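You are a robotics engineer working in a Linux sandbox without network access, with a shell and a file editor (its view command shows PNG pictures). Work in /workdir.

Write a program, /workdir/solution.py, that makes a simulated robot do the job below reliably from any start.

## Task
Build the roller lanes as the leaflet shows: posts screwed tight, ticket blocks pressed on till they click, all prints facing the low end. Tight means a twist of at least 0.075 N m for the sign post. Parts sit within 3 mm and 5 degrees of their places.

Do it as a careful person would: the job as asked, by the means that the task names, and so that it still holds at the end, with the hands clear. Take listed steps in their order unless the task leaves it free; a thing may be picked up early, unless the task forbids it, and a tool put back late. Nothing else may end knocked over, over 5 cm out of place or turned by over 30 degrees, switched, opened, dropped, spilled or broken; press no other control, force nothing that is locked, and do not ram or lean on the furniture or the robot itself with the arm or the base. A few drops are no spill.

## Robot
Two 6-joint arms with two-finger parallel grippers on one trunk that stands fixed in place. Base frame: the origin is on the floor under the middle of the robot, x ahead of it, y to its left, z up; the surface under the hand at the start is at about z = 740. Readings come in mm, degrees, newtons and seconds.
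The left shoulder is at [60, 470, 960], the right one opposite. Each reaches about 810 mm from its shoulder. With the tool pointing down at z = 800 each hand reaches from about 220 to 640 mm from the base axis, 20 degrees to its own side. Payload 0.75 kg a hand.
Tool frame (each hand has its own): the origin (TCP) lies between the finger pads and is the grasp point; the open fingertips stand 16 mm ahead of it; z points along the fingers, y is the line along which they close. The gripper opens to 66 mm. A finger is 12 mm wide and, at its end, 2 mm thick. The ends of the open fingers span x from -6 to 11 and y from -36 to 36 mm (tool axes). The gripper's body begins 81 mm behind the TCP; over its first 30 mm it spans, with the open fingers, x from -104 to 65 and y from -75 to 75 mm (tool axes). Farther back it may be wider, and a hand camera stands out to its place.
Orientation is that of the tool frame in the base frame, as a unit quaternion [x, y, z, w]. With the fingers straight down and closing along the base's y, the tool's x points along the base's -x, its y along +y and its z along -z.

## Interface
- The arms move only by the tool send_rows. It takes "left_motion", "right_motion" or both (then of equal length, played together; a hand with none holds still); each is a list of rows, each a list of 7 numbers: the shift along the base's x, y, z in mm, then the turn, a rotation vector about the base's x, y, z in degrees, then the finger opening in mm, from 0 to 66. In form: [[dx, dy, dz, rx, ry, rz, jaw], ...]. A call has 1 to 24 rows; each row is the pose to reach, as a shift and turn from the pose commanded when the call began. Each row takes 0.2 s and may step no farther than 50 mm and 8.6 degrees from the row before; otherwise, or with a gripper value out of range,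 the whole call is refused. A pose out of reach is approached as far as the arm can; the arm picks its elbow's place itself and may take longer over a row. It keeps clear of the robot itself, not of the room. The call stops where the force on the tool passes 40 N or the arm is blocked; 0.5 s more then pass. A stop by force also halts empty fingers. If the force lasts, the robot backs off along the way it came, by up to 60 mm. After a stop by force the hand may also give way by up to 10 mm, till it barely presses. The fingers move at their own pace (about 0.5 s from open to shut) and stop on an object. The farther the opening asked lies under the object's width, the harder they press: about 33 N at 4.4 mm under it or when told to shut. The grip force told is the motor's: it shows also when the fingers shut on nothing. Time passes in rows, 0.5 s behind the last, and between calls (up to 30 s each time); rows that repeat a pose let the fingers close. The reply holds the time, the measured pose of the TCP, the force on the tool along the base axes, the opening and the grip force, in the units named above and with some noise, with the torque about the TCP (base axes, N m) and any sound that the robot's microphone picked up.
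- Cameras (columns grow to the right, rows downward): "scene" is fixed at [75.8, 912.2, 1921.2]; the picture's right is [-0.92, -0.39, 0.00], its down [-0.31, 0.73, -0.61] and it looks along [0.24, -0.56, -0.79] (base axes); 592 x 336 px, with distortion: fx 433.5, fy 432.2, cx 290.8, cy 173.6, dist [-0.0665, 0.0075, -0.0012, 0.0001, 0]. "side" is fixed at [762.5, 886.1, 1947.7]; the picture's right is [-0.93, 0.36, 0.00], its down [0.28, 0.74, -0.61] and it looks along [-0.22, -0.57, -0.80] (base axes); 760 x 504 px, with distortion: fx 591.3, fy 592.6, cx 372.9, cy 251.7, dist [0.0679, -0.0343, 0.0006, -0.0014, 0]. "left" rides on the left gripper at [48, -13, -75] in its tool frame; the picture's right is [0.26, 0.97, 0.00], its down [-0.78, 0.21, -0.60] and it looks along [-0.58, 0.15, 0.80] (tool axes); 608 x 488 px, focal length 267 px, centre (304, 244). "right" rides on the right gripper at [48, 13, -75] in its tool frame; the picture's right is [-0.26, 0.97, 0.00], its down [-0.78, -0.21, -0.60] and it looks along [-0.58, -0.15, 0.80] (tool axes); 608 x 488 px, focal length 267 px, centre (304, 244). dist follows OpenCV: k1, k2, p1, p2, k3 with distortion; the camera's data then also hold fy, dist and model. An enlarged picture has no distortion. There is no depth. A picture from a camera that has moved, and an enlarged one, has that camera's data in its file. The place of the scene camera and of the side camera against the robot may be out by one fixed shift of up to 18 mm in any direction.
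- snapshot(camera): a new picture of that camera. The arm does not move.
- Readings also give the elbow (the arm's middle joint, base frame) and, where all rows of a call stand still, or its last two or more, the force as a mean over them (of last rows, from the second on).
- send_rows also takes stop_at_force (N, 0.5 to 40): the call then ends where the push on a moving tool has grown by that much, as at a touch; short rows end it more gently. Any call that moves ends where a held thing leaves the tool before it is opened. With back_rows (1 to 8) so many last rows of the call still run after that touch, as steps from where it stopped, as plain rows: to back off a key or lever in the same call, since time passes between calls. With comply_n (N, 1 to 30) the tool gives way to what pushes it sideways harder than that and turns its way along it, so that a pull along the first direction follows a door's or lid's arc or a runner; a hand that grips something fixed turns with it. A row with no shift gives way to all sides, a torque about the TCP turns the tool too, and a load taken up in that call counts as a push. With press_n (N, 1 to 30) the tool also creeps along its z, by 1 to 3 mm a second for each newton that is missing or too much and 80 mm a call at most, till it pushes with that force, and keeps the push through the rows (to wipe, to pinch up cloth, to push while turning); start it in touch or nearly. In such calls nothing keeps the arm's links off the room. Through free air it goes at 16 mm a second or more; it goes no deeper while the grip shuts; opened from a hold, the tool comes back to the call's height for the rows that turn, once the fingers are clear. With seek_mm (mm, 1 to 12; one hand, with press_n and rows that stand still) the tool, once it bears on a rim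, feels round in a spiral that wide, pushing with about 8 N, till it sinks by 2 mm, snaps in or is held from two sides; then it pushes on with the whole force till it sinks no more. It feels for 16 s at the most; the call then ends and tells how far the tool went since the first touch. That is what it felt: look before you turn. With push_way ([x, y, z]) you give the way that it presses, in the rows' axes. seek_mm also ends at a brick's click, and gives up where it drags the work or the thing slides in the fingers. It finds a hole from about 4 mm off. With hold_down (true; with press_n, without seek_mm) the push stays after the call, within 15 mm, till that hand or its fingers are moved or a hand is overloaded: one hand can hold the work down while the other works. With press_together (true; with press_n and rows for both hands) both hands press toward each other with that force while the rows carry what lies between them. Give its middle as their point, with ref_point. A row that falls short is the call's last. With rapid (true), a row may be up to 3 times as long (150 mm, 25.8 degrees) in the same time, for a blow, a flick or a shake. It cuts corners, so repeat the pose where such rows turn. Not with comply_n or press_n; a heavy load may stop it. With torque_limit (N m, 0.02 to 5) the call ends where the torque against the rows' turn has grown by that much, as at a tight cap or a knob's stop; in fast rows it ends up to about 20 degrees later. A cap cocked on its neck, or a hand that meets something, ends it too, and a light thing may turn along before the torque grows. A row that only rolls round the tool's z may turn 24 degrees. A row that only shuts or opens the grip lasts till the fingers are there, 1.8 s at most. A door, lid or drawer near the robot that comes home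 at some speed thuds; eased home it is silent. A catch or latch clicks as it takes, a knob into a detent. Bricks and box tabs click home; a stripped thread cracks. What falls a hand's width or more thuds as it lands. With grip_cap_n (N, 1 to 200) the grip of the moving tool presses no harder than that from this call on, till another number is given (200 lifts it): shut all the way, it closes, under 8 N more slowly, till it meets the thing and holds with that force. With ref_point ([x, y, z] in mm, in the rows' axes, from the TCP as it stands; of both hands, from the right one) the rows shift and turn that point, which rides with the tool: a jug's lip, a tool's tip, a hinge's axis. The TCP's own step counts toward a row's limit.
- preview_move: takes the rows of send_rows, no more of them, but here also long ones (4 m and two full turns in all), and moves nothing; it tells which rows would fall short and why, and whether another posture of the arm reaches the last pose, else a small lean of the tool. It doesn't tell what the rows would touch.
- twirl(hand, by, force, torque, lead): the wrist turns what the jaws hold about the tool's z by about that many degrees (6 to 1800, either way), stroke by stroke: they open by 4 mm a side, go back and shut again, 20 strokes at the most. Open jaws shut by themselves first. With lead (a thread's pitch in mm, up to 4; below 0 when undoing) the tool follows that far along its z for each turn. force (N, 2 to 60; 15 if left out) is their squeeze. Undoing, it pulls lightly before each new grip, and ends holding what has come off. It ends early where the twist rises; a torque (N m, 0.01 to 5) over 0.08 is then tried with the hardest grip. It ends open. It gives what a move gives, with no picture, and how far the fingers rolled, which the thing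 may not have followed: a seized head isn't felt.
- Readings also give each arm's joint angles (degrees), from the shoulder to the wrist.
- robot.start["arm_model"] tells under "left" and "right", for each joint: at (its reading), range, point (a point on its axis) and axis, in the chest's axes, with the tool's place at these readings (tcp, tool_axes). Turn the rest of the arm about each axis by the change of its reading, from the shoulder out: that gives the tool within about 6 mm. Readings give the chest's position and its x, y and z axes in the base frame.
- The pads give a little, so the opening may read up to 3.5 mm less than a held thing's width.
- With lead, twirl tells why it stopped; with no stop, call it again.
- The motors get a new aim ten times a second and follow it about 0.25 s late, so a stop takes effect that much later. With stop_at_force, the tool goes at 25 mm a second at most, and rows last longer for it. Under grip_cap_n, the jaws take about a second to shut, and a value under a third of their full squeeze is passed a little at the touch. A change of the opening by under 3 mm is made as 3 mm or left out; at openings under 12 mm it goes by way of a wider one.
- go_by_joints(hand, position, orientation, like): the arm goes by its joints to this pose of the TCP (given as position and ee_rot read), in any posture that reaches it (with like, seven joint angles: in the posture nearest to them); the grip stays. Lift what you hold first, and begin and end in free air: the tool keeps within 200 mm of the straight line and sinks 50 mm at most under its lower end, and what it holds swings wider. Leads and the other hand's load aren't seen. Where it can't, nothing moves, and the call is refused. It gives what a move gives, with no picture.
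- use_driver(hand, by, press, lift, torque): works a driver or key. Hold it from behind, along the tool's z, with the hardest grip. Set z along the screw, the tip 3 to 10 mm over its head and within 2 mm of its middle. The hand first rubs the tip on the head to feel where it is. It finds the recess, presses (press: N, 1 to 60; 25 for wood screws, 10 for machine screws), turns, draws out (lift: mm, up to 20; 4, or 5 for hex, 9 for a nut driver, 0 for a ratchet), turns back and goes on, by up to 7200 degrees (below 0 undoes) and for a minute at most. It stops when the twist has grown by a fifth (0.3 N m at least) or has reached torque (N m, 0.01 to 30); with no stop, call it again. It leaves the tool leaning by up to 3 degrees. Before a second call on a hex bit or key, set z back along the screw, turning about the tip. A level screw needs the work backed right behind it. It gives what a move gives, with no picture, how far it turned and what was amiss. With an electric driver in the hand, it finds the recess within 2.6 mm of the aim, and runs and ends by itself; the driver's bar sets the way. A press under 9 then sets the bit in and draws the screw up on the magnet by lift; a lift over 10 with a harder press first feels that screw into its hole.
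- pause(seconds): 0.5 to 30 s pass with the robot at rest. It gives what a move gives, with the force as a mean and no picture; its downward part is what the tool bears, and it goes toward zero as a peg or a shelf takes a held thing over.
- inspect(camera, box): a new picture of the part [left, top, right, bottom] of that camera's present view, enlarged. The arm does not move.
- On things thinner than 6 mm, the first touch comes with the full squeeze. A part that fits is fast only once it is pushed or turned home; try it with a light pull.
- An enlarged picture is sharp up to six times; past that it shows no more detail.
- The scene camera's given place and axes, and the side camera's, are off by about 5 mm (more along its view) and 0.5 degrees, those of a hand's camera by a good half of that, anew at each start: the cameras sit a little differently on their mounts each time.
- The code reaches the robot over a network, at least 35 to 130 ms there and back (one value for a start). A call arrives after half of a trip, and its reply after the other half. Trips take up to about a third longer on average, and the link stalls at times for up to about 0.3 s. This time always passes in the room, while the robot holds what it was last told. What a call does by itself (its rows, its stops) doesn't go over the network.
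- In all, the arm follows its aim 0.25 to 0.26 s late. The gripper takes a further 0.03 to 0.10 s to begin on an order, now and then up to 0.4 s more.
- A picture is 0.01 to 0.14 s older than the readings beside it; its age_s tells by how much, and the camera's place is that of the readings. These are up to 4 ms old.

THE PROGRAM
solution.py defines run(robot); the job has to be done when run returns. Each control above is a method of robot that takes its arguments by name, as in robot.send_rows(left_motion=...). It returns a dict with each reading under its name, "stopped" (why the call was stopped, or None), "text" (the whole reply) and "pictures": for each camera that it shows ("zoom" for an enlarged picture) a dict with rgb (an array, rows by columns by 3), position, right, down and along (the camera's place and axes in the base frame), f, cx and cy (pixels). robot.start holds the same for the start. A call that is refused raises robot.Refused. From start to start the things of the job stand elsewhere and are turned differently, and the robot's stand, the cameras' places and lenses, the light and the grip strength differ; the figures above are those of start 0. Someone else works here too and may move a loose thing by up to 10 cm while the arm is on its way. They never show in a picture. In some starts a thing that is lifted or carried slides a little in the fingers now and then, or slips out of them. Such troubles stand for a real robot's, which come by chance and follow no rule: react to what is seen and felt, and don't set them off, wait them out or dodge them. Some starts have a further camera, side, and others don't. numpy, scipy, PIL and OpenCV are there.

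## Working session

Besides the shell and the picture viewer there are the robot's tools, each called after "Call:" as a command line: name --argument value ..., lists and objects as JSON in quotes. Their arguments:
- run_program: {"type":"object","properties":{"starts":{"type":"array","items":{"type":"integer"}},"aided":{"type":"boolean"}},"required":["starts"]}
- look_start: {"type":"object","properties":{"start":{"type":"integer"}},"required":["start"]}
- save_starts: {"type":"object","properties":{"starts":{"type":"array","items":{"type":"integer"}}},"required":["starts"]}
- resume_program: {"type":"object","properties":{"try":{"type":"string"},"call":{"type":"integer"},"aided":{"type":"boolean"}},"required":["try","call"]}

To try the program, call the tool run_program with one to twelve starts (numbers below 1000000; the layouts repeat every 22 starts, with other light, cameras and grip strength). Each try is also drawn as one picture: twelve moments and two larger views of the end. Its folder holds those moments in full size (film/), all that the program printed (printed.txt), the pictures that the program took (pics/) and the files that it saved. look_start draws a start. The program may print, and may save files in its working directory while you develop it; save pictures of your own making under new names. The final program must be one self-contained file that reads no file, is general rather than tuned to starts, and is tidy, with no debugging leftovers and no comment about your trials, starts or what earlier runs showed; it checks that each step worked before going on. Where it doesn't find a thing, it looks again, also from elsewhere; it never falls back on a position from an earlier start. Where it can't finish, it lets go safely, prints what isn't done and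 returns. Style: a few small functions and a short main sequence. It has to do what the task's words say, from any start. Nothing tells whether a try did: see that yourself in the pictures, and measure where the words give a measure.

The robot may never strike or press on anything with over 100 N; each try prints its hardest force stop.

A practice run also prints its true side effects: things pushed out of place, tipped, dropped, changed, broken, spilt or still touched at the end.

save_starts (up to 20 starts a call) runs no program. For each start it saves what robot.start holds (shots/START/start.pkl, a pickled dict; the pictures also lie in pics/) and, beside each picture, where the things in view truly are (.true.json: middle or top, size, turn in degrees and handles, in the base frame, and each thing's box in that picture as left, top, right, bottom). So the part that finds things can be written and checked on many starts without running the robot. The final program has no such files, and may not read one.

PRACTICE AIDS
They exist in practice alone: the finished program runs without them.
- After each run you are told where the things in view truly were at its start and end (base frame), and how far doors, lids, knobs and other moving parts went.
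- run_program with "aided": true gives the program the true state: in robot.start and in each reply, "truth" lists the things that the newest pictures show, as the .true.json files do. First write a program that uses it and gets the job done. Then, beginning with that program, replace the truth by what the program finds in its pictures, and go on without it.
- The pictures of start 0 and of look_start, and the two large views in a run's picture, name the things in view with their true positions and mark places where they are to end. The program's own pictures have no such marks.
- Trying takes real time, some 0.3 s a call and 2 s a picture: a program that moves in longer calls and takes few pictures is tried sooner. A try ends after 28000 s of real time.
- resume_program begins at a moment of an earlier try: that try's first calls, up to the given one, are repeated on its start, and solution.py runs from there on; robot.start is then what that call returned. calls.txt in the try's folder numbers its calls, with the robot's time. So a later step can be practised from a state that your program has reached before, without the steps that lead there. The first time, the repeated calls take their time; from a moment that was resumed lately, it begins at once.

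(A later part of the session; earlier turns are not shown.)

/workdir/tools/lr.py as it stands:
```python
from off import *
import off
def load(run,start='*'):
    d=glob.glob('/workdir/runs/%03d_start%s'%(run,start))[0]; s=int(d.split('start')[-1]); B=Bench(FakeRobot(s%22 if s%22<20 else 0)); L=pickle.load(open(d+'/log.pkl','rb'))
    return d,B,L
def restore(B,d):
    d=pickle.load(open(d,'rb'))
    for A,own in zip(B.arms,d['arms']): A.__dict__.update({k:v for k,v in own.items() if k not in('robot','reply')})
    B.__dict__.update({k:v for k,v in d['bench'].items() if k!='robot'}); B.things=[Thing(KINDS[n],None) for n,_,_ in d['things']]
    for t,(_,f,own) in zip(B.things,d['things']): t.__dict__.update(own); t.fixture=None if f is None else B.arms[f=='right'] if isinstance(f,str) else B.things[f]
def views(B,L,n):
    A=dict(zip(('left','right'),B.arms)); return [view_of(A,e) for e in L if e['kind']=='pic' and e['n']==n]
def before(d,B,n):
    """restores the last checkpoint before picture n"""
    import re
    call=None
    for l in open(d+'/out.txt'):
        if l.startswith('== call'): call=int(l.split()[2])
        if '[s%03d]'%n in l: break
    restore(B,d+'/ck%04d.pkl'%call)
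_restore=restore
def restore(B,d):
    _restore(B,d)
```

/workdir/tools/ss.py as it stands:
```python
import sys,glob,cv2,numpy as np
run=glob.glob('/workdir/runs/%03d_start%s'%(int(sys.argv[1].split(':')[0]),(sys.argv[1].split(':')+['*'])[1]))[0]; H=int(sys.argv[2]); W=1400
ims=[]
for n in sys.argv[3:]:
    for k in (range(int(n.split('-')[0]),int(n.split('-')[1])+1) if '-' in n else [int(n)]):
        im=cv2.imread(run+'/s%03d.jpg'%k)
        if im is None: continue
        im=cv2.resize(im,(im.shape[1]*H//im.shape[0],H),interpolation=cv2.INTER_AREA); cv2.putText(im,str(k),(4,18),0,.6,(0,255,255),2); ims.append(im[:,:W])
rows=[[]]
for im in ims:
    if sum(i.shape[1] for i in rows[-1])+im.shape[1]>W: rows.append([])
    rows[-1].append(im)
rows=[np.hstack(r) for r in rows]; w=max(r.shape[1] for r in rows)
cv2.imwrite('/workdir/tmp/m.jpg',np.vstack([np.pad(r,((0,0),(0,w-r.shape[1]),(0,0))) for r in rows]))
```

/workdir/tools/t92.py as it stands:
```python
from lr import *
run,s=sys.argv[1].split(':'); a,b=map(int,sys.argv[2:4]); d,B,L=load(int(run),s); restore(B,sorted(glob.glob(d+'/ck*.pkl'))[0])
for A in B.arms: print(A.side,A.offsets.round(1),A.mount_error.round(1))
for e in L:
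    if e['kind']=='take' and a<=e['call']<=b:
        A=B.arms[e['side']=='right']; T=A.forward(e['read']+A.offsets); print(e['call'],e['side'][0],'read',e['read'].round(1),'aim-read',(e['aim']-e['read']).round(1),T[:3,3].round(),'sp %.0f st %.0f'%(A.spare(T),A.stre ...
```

View /workdir/tmp/m1.jpg

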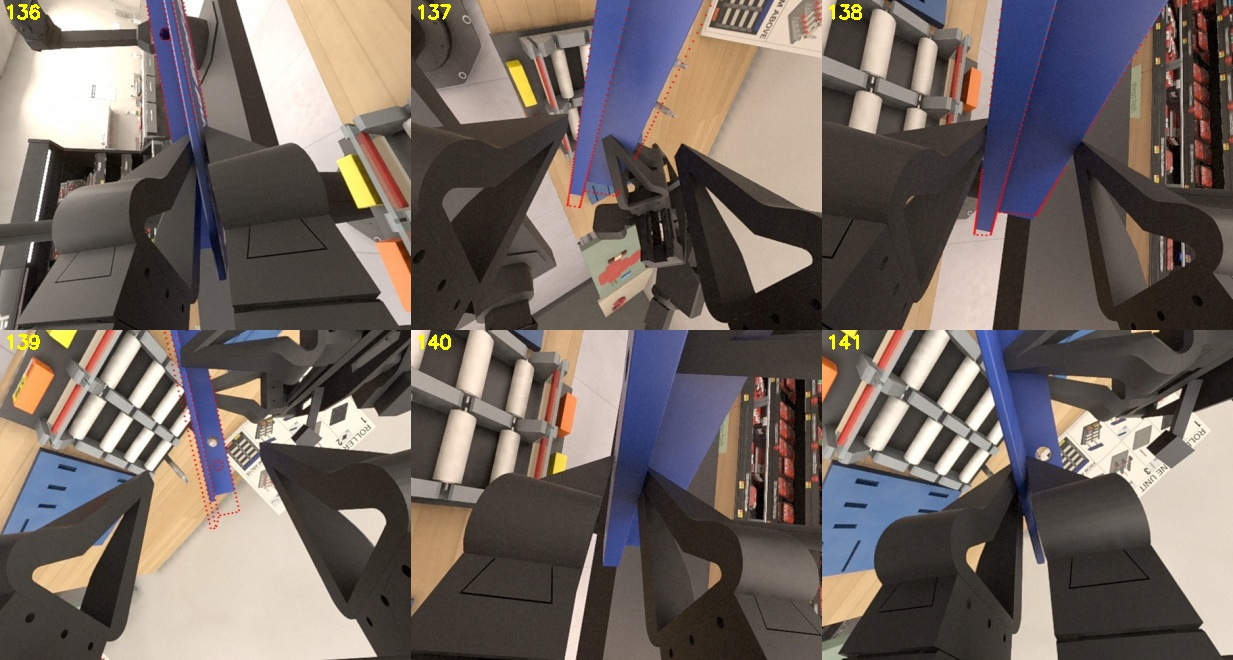

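View /workdir/tmp/m.jpg

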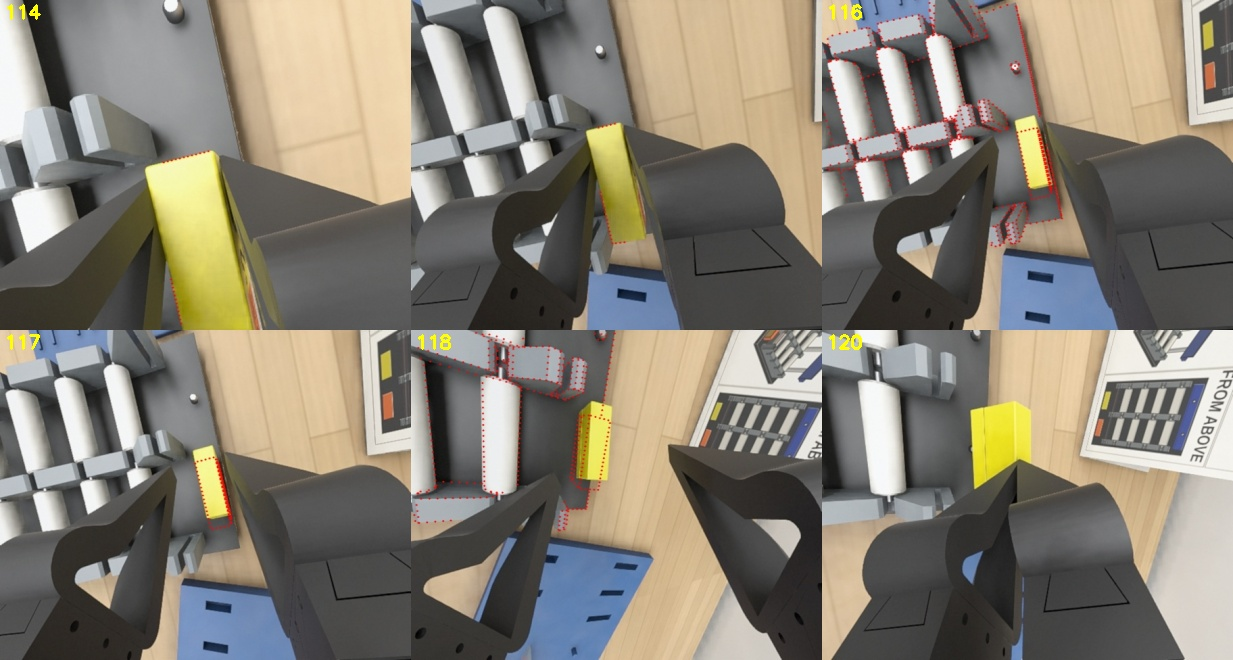

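```bash
cd /workdir/tools && sed -n '580,690p' ../runs/040_start93/out.txt | grep -v 'locate\|^    <\|CENSUS' | cut -c1-130; python3 ss.py 040:93 400 121 123 124 126; python3 t92.py 040:93 908 918
```

```text
  fixture deck 1 0.78 662 [-1.05 -0.82  1.66 -0.1  -0.03  0.3 ]
    [s121]
  over [-0.1  -0.36 -0.84] [0.08 0.35 0.06]
    stage 2.0 [ 0.14 -0.14  0.45] [2.2 2.1 2.3]
    stage -3.0 [-0.03 -0.01  0.01] [ 1.3 -0.7  3.2]
  lowered [-0.03 -0.01  3.01] F [ 1.3 -0.7  3.2] M [-0.13, 0.18, -0.04] w 0.0 27.6  stops so far: 1, the hardest at 40 N
  press 9 [ 3.5   3.52 16.74] F [ 0.6  1.1 12.8] M [0.21, -0.16, 0.01] w 0.0 27.5  stops so far: 1, the hardest at 40 N
  press 12 [ 3.34  3.54 16.87] F [ 0.1 -1.9 22.6] M [0.13, -0.07, 0.05] w 0.0 27.5  stops so far: 1, the hardest at 40 N
  press 15 [ 3.27  3.65 17.06] F [ 0.1  0.5 28.3] M [0.07, -0.01, -0.01] w 0.0 27.7  stops so far: 1, the hardest at 40 N
  press 18 [ 3.1   3.59 17.13] F [ 1.   0.9 30.6] M [0.05, -0.04, -0.03] w 0.0 27.5  stops so far: 1, the hardest at 40 N
  press 21 [ 2.88  3.54 17.39] F [-2.  -2.7 36. ] M [0.08, -0.03, -0.03] w 0.0 27.6  stops so far: 1, the hardest at 40 N
  press 24 [ 2.65  3.66 17.55] F [-6.4 -5.2 37.3] M [0.2, -0.11, 0.02] w 0.0 27.9  stops so far: 1, the hardest at 40 N
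  press 27 [ 2.23  4.03 18.09] F [-3.9 -2.5 37.7] M [0.15, 0.0, -0.01] w 0.0 28.0  stops so far: 1, the hardest at 40 N
TROUBLE the yellow block isn't fast [('build', 2156)]
    [s122]
    [s123]
== call 1047 clock 1892.9 real 1794 stock
spot 2.105556993891232 0.10555699389123196 [418.91  12.23 761.     0.     0.    89.21] [418.91  12.23 761.     0.     0.    89.21]
== call 1049 clock 1894.3 real 1796 deck
  fixture deck 1 0.68 452 [-0.48 -0.94  0.97 -0.04 -0.06  0.03]
    [s124]
  over [-0.62  0.32 -0.67] [0.2  0.12 0.08]
    stage 2.0 [0.73 0.27 0.48] [2.5 1.3 2.8]
    stage -3.0 [ 0.45 -0.05 -0.47] [1.2 0.9 2.4]
  lowered [ 0.45 -0.05  2.53] F [1.2 0.9 2.4] M [-0.17, 0.24, -0.03] w 0.0 27.5  stops so far: 2, the hardest at 41 N
  press 9 [ 0.84 -0.3   3.97] F [ 4.3  5.  15.4] M [-0.11, -0.19, 0.01] w 0.0 27.7  stops so far: 2, the hardest at 41 N
  press 12 [ 2.13 -2.    5.4 ] F [ 3.2  4.5 17. ] M [-0.02, -0.45, 0.11] w 0.0 27.6  stops so far: 2, the hardest at 41 N
  press 15 [ 3.2  -4.06  7.49] F [ 4.8  5.3 21.9] M [-0.25, -0.29, 0.01] w 0.0 28.4  stops so far: 2, the hardest at 41 N
  press 18 [ 3.81 -6.35 11.18] F [ 6.2  7.8 21.8] M [-0.16, -0.29, 0.03] w 0.0 27.9  stops so far: 2, the hardest at 41 N
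  press 21 [ 7.95 -7.24 25.95] F [ 9.5 11.3 25.2] M [-0.19, -0.16, 0.11] w 0.0 28.2  stops so far: 2, the hardest at 41 N
  press 24 [ 7.58 -7.65 26.01] F [ 1.9  0.6 37.1] M [0.15, -0.3, 0.11] w 0.0 27.6  stops so far: 2, the hardest at 41 N
TROUBLE the yellow block isn't fast [('build', 2156)]
    [s125]
    [s126]
left [ 0.3  0.4 -0.6  0.1 -1.9 -1.5] [0.3 0.4 0.3 0.1 0.2 0.2]
right [-1.7 -0.2  0.2  3.   0.  -4.2] [ 4.3 -1.6 -4.4 -0.1 -0.1 -0.2]
908 r read [ 37.1  66.6  32.6  24.7  64.3 121.7] aim-read [ 0.2  0.2 -2.2 -0.1  1.   0.2] [546. -23. 806.] sp 5 st 595 [-12.3, -9.5, 2.0]
909 r read [ 37.3  66.3  32.5  24.6  64.2 121.7] aim-read [ 0.   0.6 -2.3  0.   1.2  0.2] [546. -21. 811.] sp 5 st 595 [0.1, -0.7, 0.8]
910 r read [ 37.2  67.2  31.5  24.7  64.5 121.7] aim-read [ 0.  -0.2 -1.4 -0.1  0.9  0.2] [546. -21. 807.] sp 4 st 596 [-11.6, -8.9, 2.5]
911 r read [ 37.1  67.   31.3  24.5  65.  122.1] aim-read [ 0.1 -0.1 -1.1  0.1  0.5 -0.2] [547. -22. 809.] sp 4 st 596 [-6.4, -4.6, 2.9]
912 r read [ 37.2  67.   31.1  24.4  64.9 122.1] aim-read [ 0.  -0.1 -0.9  0.2  0.5 -0.3] [547. -21. 810.] sp 4 st 597 [2.7, 1.6, 2.5]
913 r read [ 37.2  67.4  32.   24.6  64.  121.6] aim-read [ 0.   0.  -1.6  0.2  0.8 -0.1] [546. -22. 801.] sp 4 st 596 [3.9, 3.5, 1.9]
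914 r read [ 37.2  67.7  32.   24.8  63.7 121.4] aim-read [ 0.   0.2 -1.5  0.1  0.6 -0.2] [546. -21. 798.] sp 4 st 596 [-7.2, -5.4, 4.9]
915 r read [ 37.2  68.   31.5  25.1  63.5 120.9] aim-read [ 0.   0.5 -1.  -0.   0.2 -0. ] [547. -20. 798.] sp 3 st 596 [-11.5, -9.6, 9.1]
916 r read [ 37.2  68.   32.4  25.8  62.2 120.3] aim-read [-0.   0.9 -0.4 -1.2  1.5  0.6] [547. -18. 795.] sp 3 st 595 [15.8, 12.1, 9.4]
917 r read [ 37.3  67.3  33.8  26.1  61.1 119.9] aim-read [-0.  -1.1 -1.7 -0.3  1.1  0.4] [547. -18. 795.] sp 4 st 594 [14.4, 10.5, 1.2]
918 r read [ 37.2  67.3  34.   26.2  60.9 119.8] aim-read [ 0.  -1.  -1.9 -0.4  1.3  0.5] [547. -18. 794.] sp 4 st 594 [7.8, 5.8, -0.4]
```

View /workdir/tmp/m.jpg

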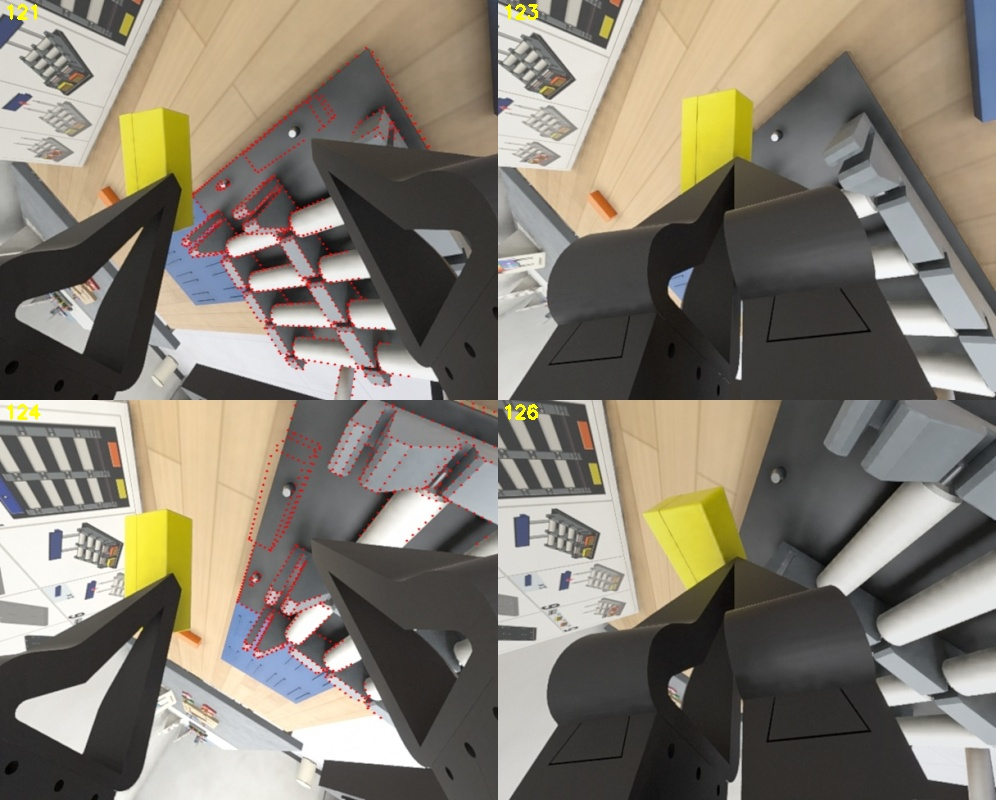

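```bash
cd /workdir; wc -l src/*.py; cat src/d_arm.py
```

```text
   102 src/a_geom.py
    97 src/b_shapes.py
    42 src/c_parts.py
   210 src/d_arm.py
   200 src/e_sight.py
    30 src/f_calib.py
   164 src/g_world.py
   203 src/h_find.py
   208 src/i_plan.py
   336 src/j_bench.py
   278 src/k_skills.py
   222 src/l_fasten.py
    91 src/m_main.py
  2183 total
# ---------------------------------------------------------------- arms

ELBOW, FOREARM, HAND = np.array([59.55, 0.0, 300.0]), 300.0, 199.7
FRICTION = np.array([0.18, 1.1, 0.45, 0.15, 0.22, 0.2])
SOFTNESS = np.array([0.38, 0.38, 0.15, 0.9, 0.3, 0.9])
LOWEST, HIGHEST = np.array([-60, -60, 14, -115, 14, -172]), np.array([140, 71.5, 170, 115, 123, 172])
REACH = 603.0
KNUCKLES = np.array([(-100, 0, -100, 1), (60, 0, -90, 1), (0, 70, -95, 1), (0, -70, -95, 1), (0, 0, -200, 1)])
TRUNK, TRUNK_GAP = np.array([-14, 116, 715]), 247


def spin(axis, degrees):
    c, s = np.cos(np.radians(degrees)), np.sin(np.radians(degrees))
    return np.array([[c, 0, s], [0, 1, 0], [-s, 0, c]] if axis == "y" else [[c, -s, 0], [s, c, 0], [0, 0, 1]])


class Arm:
    """One arm: its kinematics, its calibration and moves that allow for sag and friction."""

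    def __init__(self, robot, side):
        self.robot, self.side = robot, side
        self.sign = 1 if side == "left" else -1
        self.shoulder = np.array([60.0, 470.0 * self.sign, 960.0])
        self.home = pointing((330, 470 * self.sign, 1060), 0)
        self.offsets, self.mount_error, self.mounts, self.mishaps = np.zeros(6), np.zeros(6), [], []
        self.band, self.slack = FRICTION.copy(), np.array([0, -0.6, 0, 0, 0, 0.0])
        self.take(robot.start)
        self.aim = self.read + self.sag(self.read) + self.band * self.slack
        self.jaw, self.wood, self.snapped = 66.0, None, False

    def chain(self, q):
        """The tool's pose, the joints' axes and points on them."""
        base = spin("z", -self.sign * q[0])
        elbow = self.shoulder + base @ spin("y", q[1]) @ ELBOW
        fore = base @ spin("y", q[1] + q[2])
        wrist = elbow + FOREARM * fore[:, 2]
        hand = fore @ spin("z", -self.sign * q[3]) @ spin("y", q[4])
        tool = pose(wrist + HAND * hand[:, 2], hand @ spin("z", -self.sign * q[5]))
        axes = [-self.sign * UP, base[:, 1], base[:, 1], -self.sign * fore[:, 2], hand[:, 1], -self.sign * hand[:, 2]]
        return tool, np.array(axes), np.array([self.shoulder, self.shoulder, elbow, wrist, wrist, wrist])

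    def forward(self, q):
        return self.chain(q)[0]

    def jacobian(self, q):
        tool, axes, points = self.chain(q)
        return np.vstack([np.radians(np.cross(axes, tool[:3, 3] - points).T), axes.T])

    def stretch(self, tool):
        return length(tool[..., :3, 3] - HAND * tool[..., :3, 2] - self.shoulder)

    def joints(self, tool):
        x, y, z = (tool[..., :3, 3] - HAND * tool[..., :3, 2] - self.shoulder).T
        upper, kink = length(ELBOW), np.arctan2(ELBOW[0], ELBOW[2])
        bend = np.arccos(np.clip((x * x + y * y + z * z - upper ** 2 - FOREARM ** 2) / (2 * upper * FOREARM), -1, 1))
        lift = np.arctan2(np.hypot(x, y), z) - np.arctan2(FOREARM * np.sin(bend), upper + FOREARM * np.cos(bend))
        bearing = np.arctan2(y, x)
        rest = Rotation.from_euler("YZ", -np.stack([lift + bend, bearing], -1)).as_matrix() @ tool[..., :3, :3]
        twist, roll = np.arctan2(rest[..., 1, 2], rest[..., 0, 2]), np.arctan2(rest[..., 2, 1], -rest[..., 2, 0])
        tilt, way = np.arccos(np.clip(rest[..., 2, 2], -1, 1)), -self.sign
        return np.degrees(np.stack([way * bearing, lift - kink, bend + kink, way * twist, tilt, way * roll], -1))

    def spare(self, tool):
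        """How far a pose lies inside the arm's range and off the trunk, in mm or in degrees of a joint."""
        q, stretch = self.joints(tool) - self.offsets, self.stretch(tool)
        gap = length((abs(KNUCKLES @ np.swapaxes(tool, -1, -2))[..., :3] - TRUNK).clip(0)).min(-1) - TRUNK_GAP
        return np.min([np.minimum(q - LOWEST, HIGHEST - q).min(-1), REACH - stretch, stretch - 200, gap], 0)

    def sag(self, q):
        _, _, points = self.chain(q)
        elbow, wrist = length(points[2:4, :2] - self.shoulder[:2])
        return np.array([0, -0.0028 * wrist - 0.0002 * elbow, -0.001 * (wrist - elbow), 0, 0, 0])

    def take(self, reply):
        self.reply, self.width = reply, reply[self.side + "_width"]
        self.force = np.array(reply[self.side + "_force"])
        q = np.delete(reply[self.side + "_joint angles"], 2)
        told = pose(reply[self.side + "_position"], Rotation.from_quat(reply[self.side + "_ee_rot"]).as_matrix())
        model, weight = self.forward(q), np.repeat([10.0, 14.0], 3)
        miss = np.r_[told[:3, 3] - model[:3, 3], turn_of(told @ inverse(model))]
        jac = self.jacobian(q) * weight[:, None]
        self.read = q + np.linalg.solve(jac.T @ jac + np.eye(6) / 0.04 ** 2, jac.T @ (miss * weight))

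    @property
    def tool(self):
        return self.forward(self.read + self.offsets)

    place = tool

    @property
    def lens(self):
        """The camera's pose in the tool frame."""
        told = np.mean(self.mounts[:12], axis=0)
        return stepped(pose(told[:3], told[3:]), self.mount_error)

    def rows(self, aims):
        """Takes as many joint aims off a list as one call can play, and gives their rows."""
        start = last = self.forward(self.aim)
        rows = []
        while aims and len(rows) < 22:
            self.aim = aims.pop(0)
            goal = self.forward(self.aim)
            parts = int(max(length(goal[:3, 3] - last[:3, 3]) / 48, length(turn_of(goal @ inverse(last))) / 8.3)) + 1
            for row in (between(last, goal, (k + 1) / parts) for k in range(parts)):
                rows.append(np.r_[row[:3, 3] - start[:3, 3], turn_of(row @ inverse(start)), self.jaw].tolist())
            last = goal
        return rows

    def heed(self, reply):
        self.take(reply)
        self.snapped |= "snap" in reply["text"]
        if reply["stopped"]:
            self.slack = np.zeros(6)
            self.aim = self.read + self.sag(self.read)
            raise Trouble("the %s arm was stopped: %s" % (self.side, reply["stopped"]))

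    def send(self, aims):
        aims = list(aims)
        while aims:
            self.heed(self.robot.send_rows(**{self.side + "_motion": self.rows(aims)}))

    def effort(self, q, force, point):
        """How far the joints' aims must lead for the hand to push with a force at a point of the tool."""
        tool, axes, points = self.chain(q)
        return SOFTNESS * (np.cross(axes, carry(tool, point) - points) @ force) / 1000

    def aims(self, path, push=None, point=(0, 0, 0)):
        """The aims that lead the arm along true joint angles, pushing with a force if one is given."""
        last, aims = self.read, []
        for q in path:
            q = q - self.offsets
            self.slack = np.clip(self.slack + (q - last) / 0.06, -1, 1)
            aims.append(q + self.sag(q) + self.band * self.slack + (0 if push is None else self.effort(q, push, point)))
            last = q
        return aims

    def follow(self, path, push=None, point=(0, 0, 0)):
        """Follows true joint angles; in free air the end reading corrects the account of the aim."""
        before = self.read
        self.send(self.aims(path, push, point))
        if push is None:
            loose = np.clip((self.aim - self.read - self.sag(self.read)) / self.band, -1, 1)
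            self.slack = np.where((abs(self.read - before) > 0.12) & (abs(self.slack) > 0.99), self.slack, loose)
            self.aim = self.read + self.sag(self.read) + self.band * self.slack

    def line(self, goal, pace=25.0, push=None, point=(0, 0, 0)):
        start = self.tool
        rows = max(length(goal[:3, 3] - start[:3, 3]) / pace, length(turn_of(goal @ inverse(start))) / 6)
        self.follow([self.joints(between(start, goal, s)) for s in eased(rows)], push, point)

    def swing(self, *goals, pace=35.0):
        """Goes through some poses, straight in its joints."""
        start, path = self.read + self.offsets, []
        for end in map(self.joints, goals):
            marks = [self.forward(q) for q in np.linspace(start, end, 6)]
            rows = sum(max(length(b[:3, 3] - a[:3, 3]) / pace, length(turn_of(b @ inverse(a))) / 7.5)
                       for a, b in zip(marks, marks[1:]))
            path += [start + s * (end - start) for s in eased(rows)]
            start = end
        self.follow(path)

    def miss(self, goal, point=(0, 0, 0)):
        return carry(goal, point) - carry(self.tool, point)

    def approach(self, goal, point=(0, 0, 0), within=0.5, tries=8, way=-UP):
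        """Comes to a pose one way with all joints' play taken up, anew till a point of the tool is in line."""
        q = self.joints(goal)
        run = q - self.joints(shifted(goal, -9 * way))
        ways = np.where(run < 0, -1, 1)
        run = ways * np.maximum(abs(run), [0.5, 0.5, 0.8, 1, 1, 1])
        aim = q - self.offsets + self.sag(q)
        for n in range(tries):
            self.send([aim - share * run + self.band * ways * (1 if share < 1 else -1)
                       for share in (1, 1, 0.7, 0.4, 0.15, 0)])
            self.slack = 1.0 * ways
            miss = self.miss(goal, point)
            if length(np.cross(miss, way)) < within * (1 + n / 10) and abs(miss @ way) < 1.5:
                break
            aim = aim + (q - self.offsets - self.read) / (n + 1.5)

    def advance(self, start, goal, pace):
        """Goes on from one pose to the next with the lead that the aim has now."""
        path = np.array([between(start, goal, s) for s in eased(length((goal - start)[:3, 3]) / pace)])
        self.send(self.aim + self.joints(path) - self.joints(start))

    def press(self, force, point=(0, 0, 0)):
        """Pushes with about this force from where the hand stands."""
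        lead = self.effort(self.read, force, point)
        aim = self.read + self.sag(self.read) + lead + self.band * np.clip(lead / 0.2, -1, 1)
        self.send(np.linspace(self.aim, aim, 5)[1:])

    def relax(self):
        self.slack = np.zeros(6)
        self.send(np.linspace(self.aim, self.read + self.sag(self.read), 3)[1:])

    def grip(self, jaw):
        if jaw != self.jaw:
            self.jaw = float(np.clip(jaw, 0, 66))
            self.send([self.aim] * (1 if jaw else 2))


def eased(rows):
    """Shares of a move, with a soft start and end."""
    if rows <= 0.3:
        return [1.0]
    count = int(np.ceil(rows)) + 2
    speed = np.minimum(np.minimum(np.arange(1, count + 1) / 2, np.arange(count, 0, -1) / 3), 1)
    return np.cumsum(speed) / speed.sum()
```

```bash
cd /workdir; cat src/k_skills.py
```

```text
# ---------------------------------------------------------------- handling

BETWEEN = (152, 70, 456, 314)


def withdraw(arm):
    arm.line(backed(arm.tool, 20), pace=6)
    arm.line(raised(arm, arm.tool, 50))


def close_on(arm, tool, opening, width, name, askance=0):
    """Moves in along the fingers and shuts them on something of a known width."""
    arm.grip(opening)
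    arm.line(backed(tool, 16), pace=15)
    arm.approach(backed(tool, 12), within=0.8, tries=4, way=tool[:3, 2])
    arm.advance(backed(tool, 12), tool, 5)
    say("  at grip", arm.miss(tool))
    if length(arm.miss(tool)) > 7:
        raise Trouble("something is in the way to the %s" % name)
    if length(arm.miss(tool)) > 1.5:
        arm.advance(arm.tool, tool, 2)
        say("  at grip again", arm.miss(tool))
    arm.grip(0)
    state(arm, "  shut")
    if not max(width - 4, 1.2) < arm.width < width + (2.5 + askance / 3) * (name != "roller"):
        raise Trouble("the fingers missed the %s" % name)


def pick(bench, thing, grip):
    """Looks at a part, takes it and lifts it. A grip from aslant goes down till a finger touches the table."""
    arm, kind, relief, holder = grip.arm, thing.kind, bench.relief(), thing.fixture
    hovers = (raised(arm, backed(askew(kind, thing.place, grip.k, grip.nudge), 55), up) for up in range(0, 200, 15))
    bench.park(bench.other(arm))
    arm.grip(66)
    bench.go(arm, next(tool for tool in hovers if relief.admits(tool, 66, 8)))
    if holder:
        place = sight_fixture(bench, snap(arm), holder) @ thing.local
    else:
        place = thing.local = sight_part([snap(arm)], thing, bench.hiders(thing.middle, thing))
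    tool = askew(kind, place, grip.k, grip.nudge)
    room = bench.relief(thing).room(carry(tool, fingers(grip.opening).cloud), 0)
    sink = np.clip(room + 1, 0, 3) if grip.nudge[1] and room < 6 else 0
    bench.forget(thing)
    close_on(arm, shifted(tool, -sink * UP), grip.opening, kind.widths[grip.k], kind.name, length(grip.nudge))
    bench.things.append(thing)
    thing.fixture, thing.grip, thing.stray = arm, kind.grips[grip.k], False
    thing.local = inverse(thing.grip) if grip.nudge.any() else inverse(arm.tool) @ place
    arm.line(raised(arm, arm.tool, min(kind.entry + 12, 24) if holder else 12), pace=4)
    state(arm, "  lifted")
    arm.line(raised(arm, arm.tool, 40))
    if grip.nudge.any():
        sight_held(bench, [snap(arm)], thing)


def hand_over(bench, thing, offer, k, taker):
    giver, kind = thing.fixture, thing.kind
    bench.park(taker)
    bench.go(giver, offer)
    sight_held(bench, [snap(giver)], thing)
    taker.grip(66)
    bench.go(taker, backed(thing.place @ kind.grips[k], 55))
    place = sight_part([snap(taker)], thing, [(hand(round(giver.width)), giver.tool)], (4, 4, 4, 1.5, 1.5, 1.5))
    close_on(taker, place @ kind.grips[k], kind.opening(k), kind.widths[k], kind.name)
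    thing.local, thing.fixture, thing.grip = inverse(taker.tool) @ place, taker, kind.grips[k]
    giver.grip(min(giver.width + 16, 66))
    giver.line(backed(giver.tool, 60), pace=10)
    state(taker, "  has it")
    bench.park(giver)


def best_place(arm, thing, places, relief):
    """Of some places for a held part, the one that suits the hand best, and its cost."""
    tools = places @ inverse(thing.local)
    costs, opening = strain(arm, tools, thing.kind.entry + 15), min(round(arm.width) + 6, 66)
    for margin, least, toll in ((2, 0.5, 0), (0, -1.5, 2)):
        for n, in cheapest(costs, DEAR + 2):
            if relief.admits(tools[n], opening, least, margin):
                return places[n], costs[n] + toll
    return None, np.inf


def lower(arm, tool, point, height, push=0):
    """Comes in line over a pose and goes down in stages till the hand is held up; gives the height that is left."""
    arm.line(shifted(tool, (height + 11) * UP))
    arm.approach(shifted(tool, height * UP), point)
    say("  over", arm.miss(shifted(tool, height * UP), point), turn_of(tool @ inverse(arm.tool)))
    stages = np.linspace(height, -3, int(height / 7) + 2)
    for above, below in zip(stages, stages[1:]):
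        arm.advance(shifted(tool, above * UP), shifted(tool, below * UP), 3)
        say("    stage %.1f" % below, arm.miss(shifted(tool, below * UP), point), arm.force)
        if -arm.miss(tool, point)[2] > below + (4 if arm.force[2] > 5 else 9):
            break
    if push:
        arm.press(-push * UP, point)
    state(arm, "  lowered %s" % arm.miss(tool, point))
    return -arm.miss(tool, point)[2]


def insert(bench, thing, seat, aside):
    """Carries a held part over its seat on the deck, lowers it and lets go; gives whether it went in."""
    arm, kind, deck, relief = thing.fixture, thing.kind, bench.one("deck"), bench.relief()
    bench.go(arm, raised(arm, deck.place @ seat @ inverse(thing.local), kind.entry + 25))
    views = [snap(arm, BETWEEN), snap(arm)]
    sight_held(bench, views, thing)
    place = sight_fixture(bench, views[1], deck) @ pose((*aside, 0)) @ seat
    if best_place(arm, thing, place[None], relief)[0] is None:
        return False
    tool, arm.snapped = place @ inverse(thing.local), False
    if not -7 < lower(arm, tool, thing.local[:3, 3], kind.entry + 3, kind.push) < kind.home and not arm.snapped:
        show([snap(arm)], [])
        arm.relax()
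        arm.line(shifted(tool, (kind.entry + 12) * UP), pace=5)
        return False
    thing.local, thing.fixture = seat, deck
    let_go(arm, relief)
    thing.fast = arm.snapped
    check_seat(bench, arm, thing)
    return True


def check_seat(bench, arm, thing):
    view = snap(arm)
    seat = sight_fixture(bench, view, thing.fixture) @ thing.local
    hiders = [(bench.whole(thing.fixture, thing), seat @ inverse(thing.local))]
    fit = Fit([view], thing.shape, seat, (1, 1, 4, 2, 2, 2), (8, 5, 3, 2, 2), hiders)
    say("  seat", thing.kind.name, "%.2f" % fit.share, fit.count, step_of(inverse(seat) @ fit.place))
    show([view], [(thing.shape, fit.place)], hiders)
    awry = (abs(step_of(inverse(seat) @ fit.place)) > (2.5, 2.5, 5, 4.5, 4.5, 4.5)).any()
    if (awry or fit.share < 0.45) and not thing.fast:
        bench.forget(thing)
        raise Trouble("the %s doesn't sit well" % thing.kind.name)


def let_go(arm, relief):
    openings = [min(round(arm.width) + play, 66) for play in (14, 11, 8)]
    arm.relax()
    arm.grip(next((opening for opening in openings if relief.admits(arm.tool, opening, -1)), openings[-1]))
    withdraw(arm)


def free_spots(bench, thing, arm, avoid=0):
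    """Flat poses on the table, near an arm, that leave a part well away from all else."""
    near_deck = grown(heights(bench.all("deck")), 50) > TABLE
    taken = (heights(bench.lying(thing), bench.ground) > TABLE) | (bench.table == 0) | (avoid > 0) | near_deck
    room = CELL * cv2.distanceTransform(np.uint8(~taken), cv2.DIST_L2, 5)
    spots = GRID[::10, ::10][room[::10, ::10] > length(thing.shape.cloud - thing.kind.middle).max() + 20]
    costs = abs(length((spots - arm.shoulder)[:, :2]) - 400) + length((spots - thing.middle)[:, :2]) / 4
    places = [flat(*spot[:2], TABLE, yaw) for spot in spots[np.argsort(costs)[:12]] for yaw in range(0, 360, 45)]
    return np.reshape(places, (-1, 4, 4))


def lay_down(bench, thing, place):
    arm, relief = thing.fixture, bench.relief()
    bench.go(arm, raised(arm, place @ inverse(thing.local), 35))
    with suppress(Trouble):
        sight_held(bench, [snap(arm)], thing)
    lower(arm, place @ inverse(thing.local), thing.local[:3, 3], 8)
    thing.local, thing.fixture = shifted(place, (thing.place - place)[:3, 3] * [1, 1, 0]), None
    let_go(arm, relief)


def get_rid_of(bench, thing):
    """Lays a held part on the table in any way that the grip allows."""
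    ways = (np.array(thing.kind.rests)[:, None] @ thing.kind.same).reshape(-1, 1, 4, 4)
    places = (free_spots(bench, thing, thing.fixture) @ ways).reshape(-1, 4, 4)
    place, _ = best_place(thing.fixture, thing, places, bench.relief())
    if place is None:
        raise Trouble("no room to lay the %s down" % thing.kind.name)
    lay_down(bench, thing, place)


def shove(bench, thing):
    """Pushes a part that can't be taken toward the open, with the shut finger tips; gives whether there was a way."""
    relief, around = bench.relief(), bench.relief(thing)
    inland = 1 - grown(1 - bench.table, 40)
    ways = ((arm, tool, tip, push) for start, push in shoves(thing, around.tops[0])
            if under(inland, thing.middle + push) for arm, tool, tip in pokes(bench.arms, start, push))
    for arm, tool, tip, push in ways:
        if relief.admits(tool, 0) and all(around.admits(shifted(tool, share * push), 0) for share in (0.3, 0.6, 1)):
            say("shove", arm.side, carry(tool, tip), push)
            bench.park(bench.other(arm))
            arm.grip(0)
            bench.go(arm, raised(arm, tool, 45))
            bench.forget(thing)
            if lower(arm, shifted(tool, 3 * UP), tip, 18) < 3:
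                arm.advance(tool, shifted(tool, push), 4)
                state(arm, "  shoved %s" % arm.miss(shifted(tool, push)))
            arm.relax()
            withdraw(arm)
            return True
    return False


def in_the_way(bench, thing):
    """The loose part that lies most in the way of the nearer hand."""
    front = thing.middle + 60 * unit((bench.nearer(thing).shoulder - thing.middle) * [1, 1, 0])
    gaps = {other: length(carry(other.place, other.shape.cloud) - front).min() for other in bench.loose()}
    return min((other for other in gaps if other is not thing and gaps[other] < 150), key=gaps.get, default=None)


def move_aside(bench, thing, ways=None, avoid=0, others=2):
    """Takes a part and lays it down elsewhere, if need be after some others; gives whether that could be done.

    It comes to lie in one of some ways, or else as it lies now.
    """
    rest = inverse(flat(*thing.middle[:2], carry(thing.place, thing.shape.cloud)[:, 2].min())) @ thing.place
    spots = np.vstack([free_spots(bench, thing, arm, avoid) for arm in bench.arms])
    places = np.vstack([spots @ way for way in ways or (thing.kind.rests if thing.stray else [rest])])
    sets = [Sets(arm, thing.kind, places, bench.relief(thing)) for arm in bench.arms]
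    _, grip = choose(bench, [thing], sets)
    if grip:
        pick(bench, thing, grip)
        lay_down(bench, thing, ready(bench, thing, sets))
        return True
    other = others and in_the_way(bench, thing)
    return other and move_aside(bench, other, None, avoid, 0) and move_aside(bench, thing, ways, avoid, others - 1)


def choose(bench, things, sets):
    """The part that is easiest to bring to a place and its first grip, if there is one."""
    ways, best = [sets], (2 * DEAR, things[0], None)
    for _ in range(2):
        ways.append([Relay(arm, onward) for arm, onward in zip(bench.arms, ways[-1][::-1])])
    for nudged, hops, enough in ((0, 0, 1.2), (0, 1, 3.5), (1, 0, 4), (1, 1, 6), (0, 2, 9), (1, 2, 12)):
        for thing, onward in itertools.product(things, ways[hops]):
            if best[0] > enough:
                cost, grip = plan(Takes(onward.arm, thing, bench.relief(thing), nudged), onward, best[0])
                best = (cost, thing, grip) if grip else best
    if best[2]: say("plan", best[1].kind.name, best[1].middle, "%.1f" % best[0], best[2].arm.side, best[2].nudge, step_of(best[1].kind.grips[best[2].k]))
    return best[1:]


def ready(bench, thing, sets):
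    """Passes a held part between the hands till one can set it down well; gives the place for that."""
    for passes in range(4):
        arm = thing.fixture
        place, cost = best_place(arm, thing, sets[0].places, sets[0].relief)
        own, other = sets[::arm.sign]
        ways = (meeting(arm, thing.local, arm.width, onward) for onward in (other, Relay(other.arm, own)))
        way = next((way for way in ways if way[0] + 2 < cost), None) if cost > 3.5 and passes < 3 else None
        if not way:
            break
        say("hand over", cost, way[0], step_of(way[1]), step_of(thing.kind.grips[way[2]]))
        hand_over(bench, thing, *way[1:], other.arm)
    if place is None:
        get_rid_of(bench, thing)
        raise Trouble("the %s can't be set down in this grip" % thing.kind.name)
    say("insert", arm.side, "%.1f" % cost)
    return place


def install(bench, kind, seat):
    """Brings a part of a kind into a seat on the deck, by way of the other hand if need be."""
    deck = bench.one("deck")
    base = inverse(deck.place)
    things = [thing for thing in bench.all(kind.name) if thing.fixture is not deck]
    if not things:
        raise Trouble("no %s is to be found" % kind.name)
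    strays = [thing for thing in things if thing.stray]
    sets = [Sets(arm, kind, deck.place @ seat @ kind.same, bench.relief(*strays)) for arm in bench.arms]
    thing = next((thing for thing in things if thing.fixture in bench.arms), None)
    if not thing:
        for unread in (thing for thing in things if not thing.examined):
            examine(bench, unread)
        thing, grip = choose(bench, strays or things, sets)
        if not grip and strays and len(things) > 1 and DECK.distance(carry(base, [thing.middle]))[0] > 40:
            bench.forget(thing)
            return install(bench, kind, seat)
        if not grip:
            moved = move_aside(bench, thing, kind.rests[:1]) or shove(bench, thing)
            raise Trouble("the %s lay badly" % kind.name if moved else "the %s is out of reach" % kind.name)
        pick(bench, thing, grip)
    for aside in ((0, 0), (0, 0), (1.5, 0), (-1.5, 0), (0, 2), (0, -2), (3, 0), (-3, 0)):
        if insert(bench, thing, base @ ready(bench, thing, sets), aside):
            return
    raise Trouble("the %s doesn't go in" % kind.name)
```

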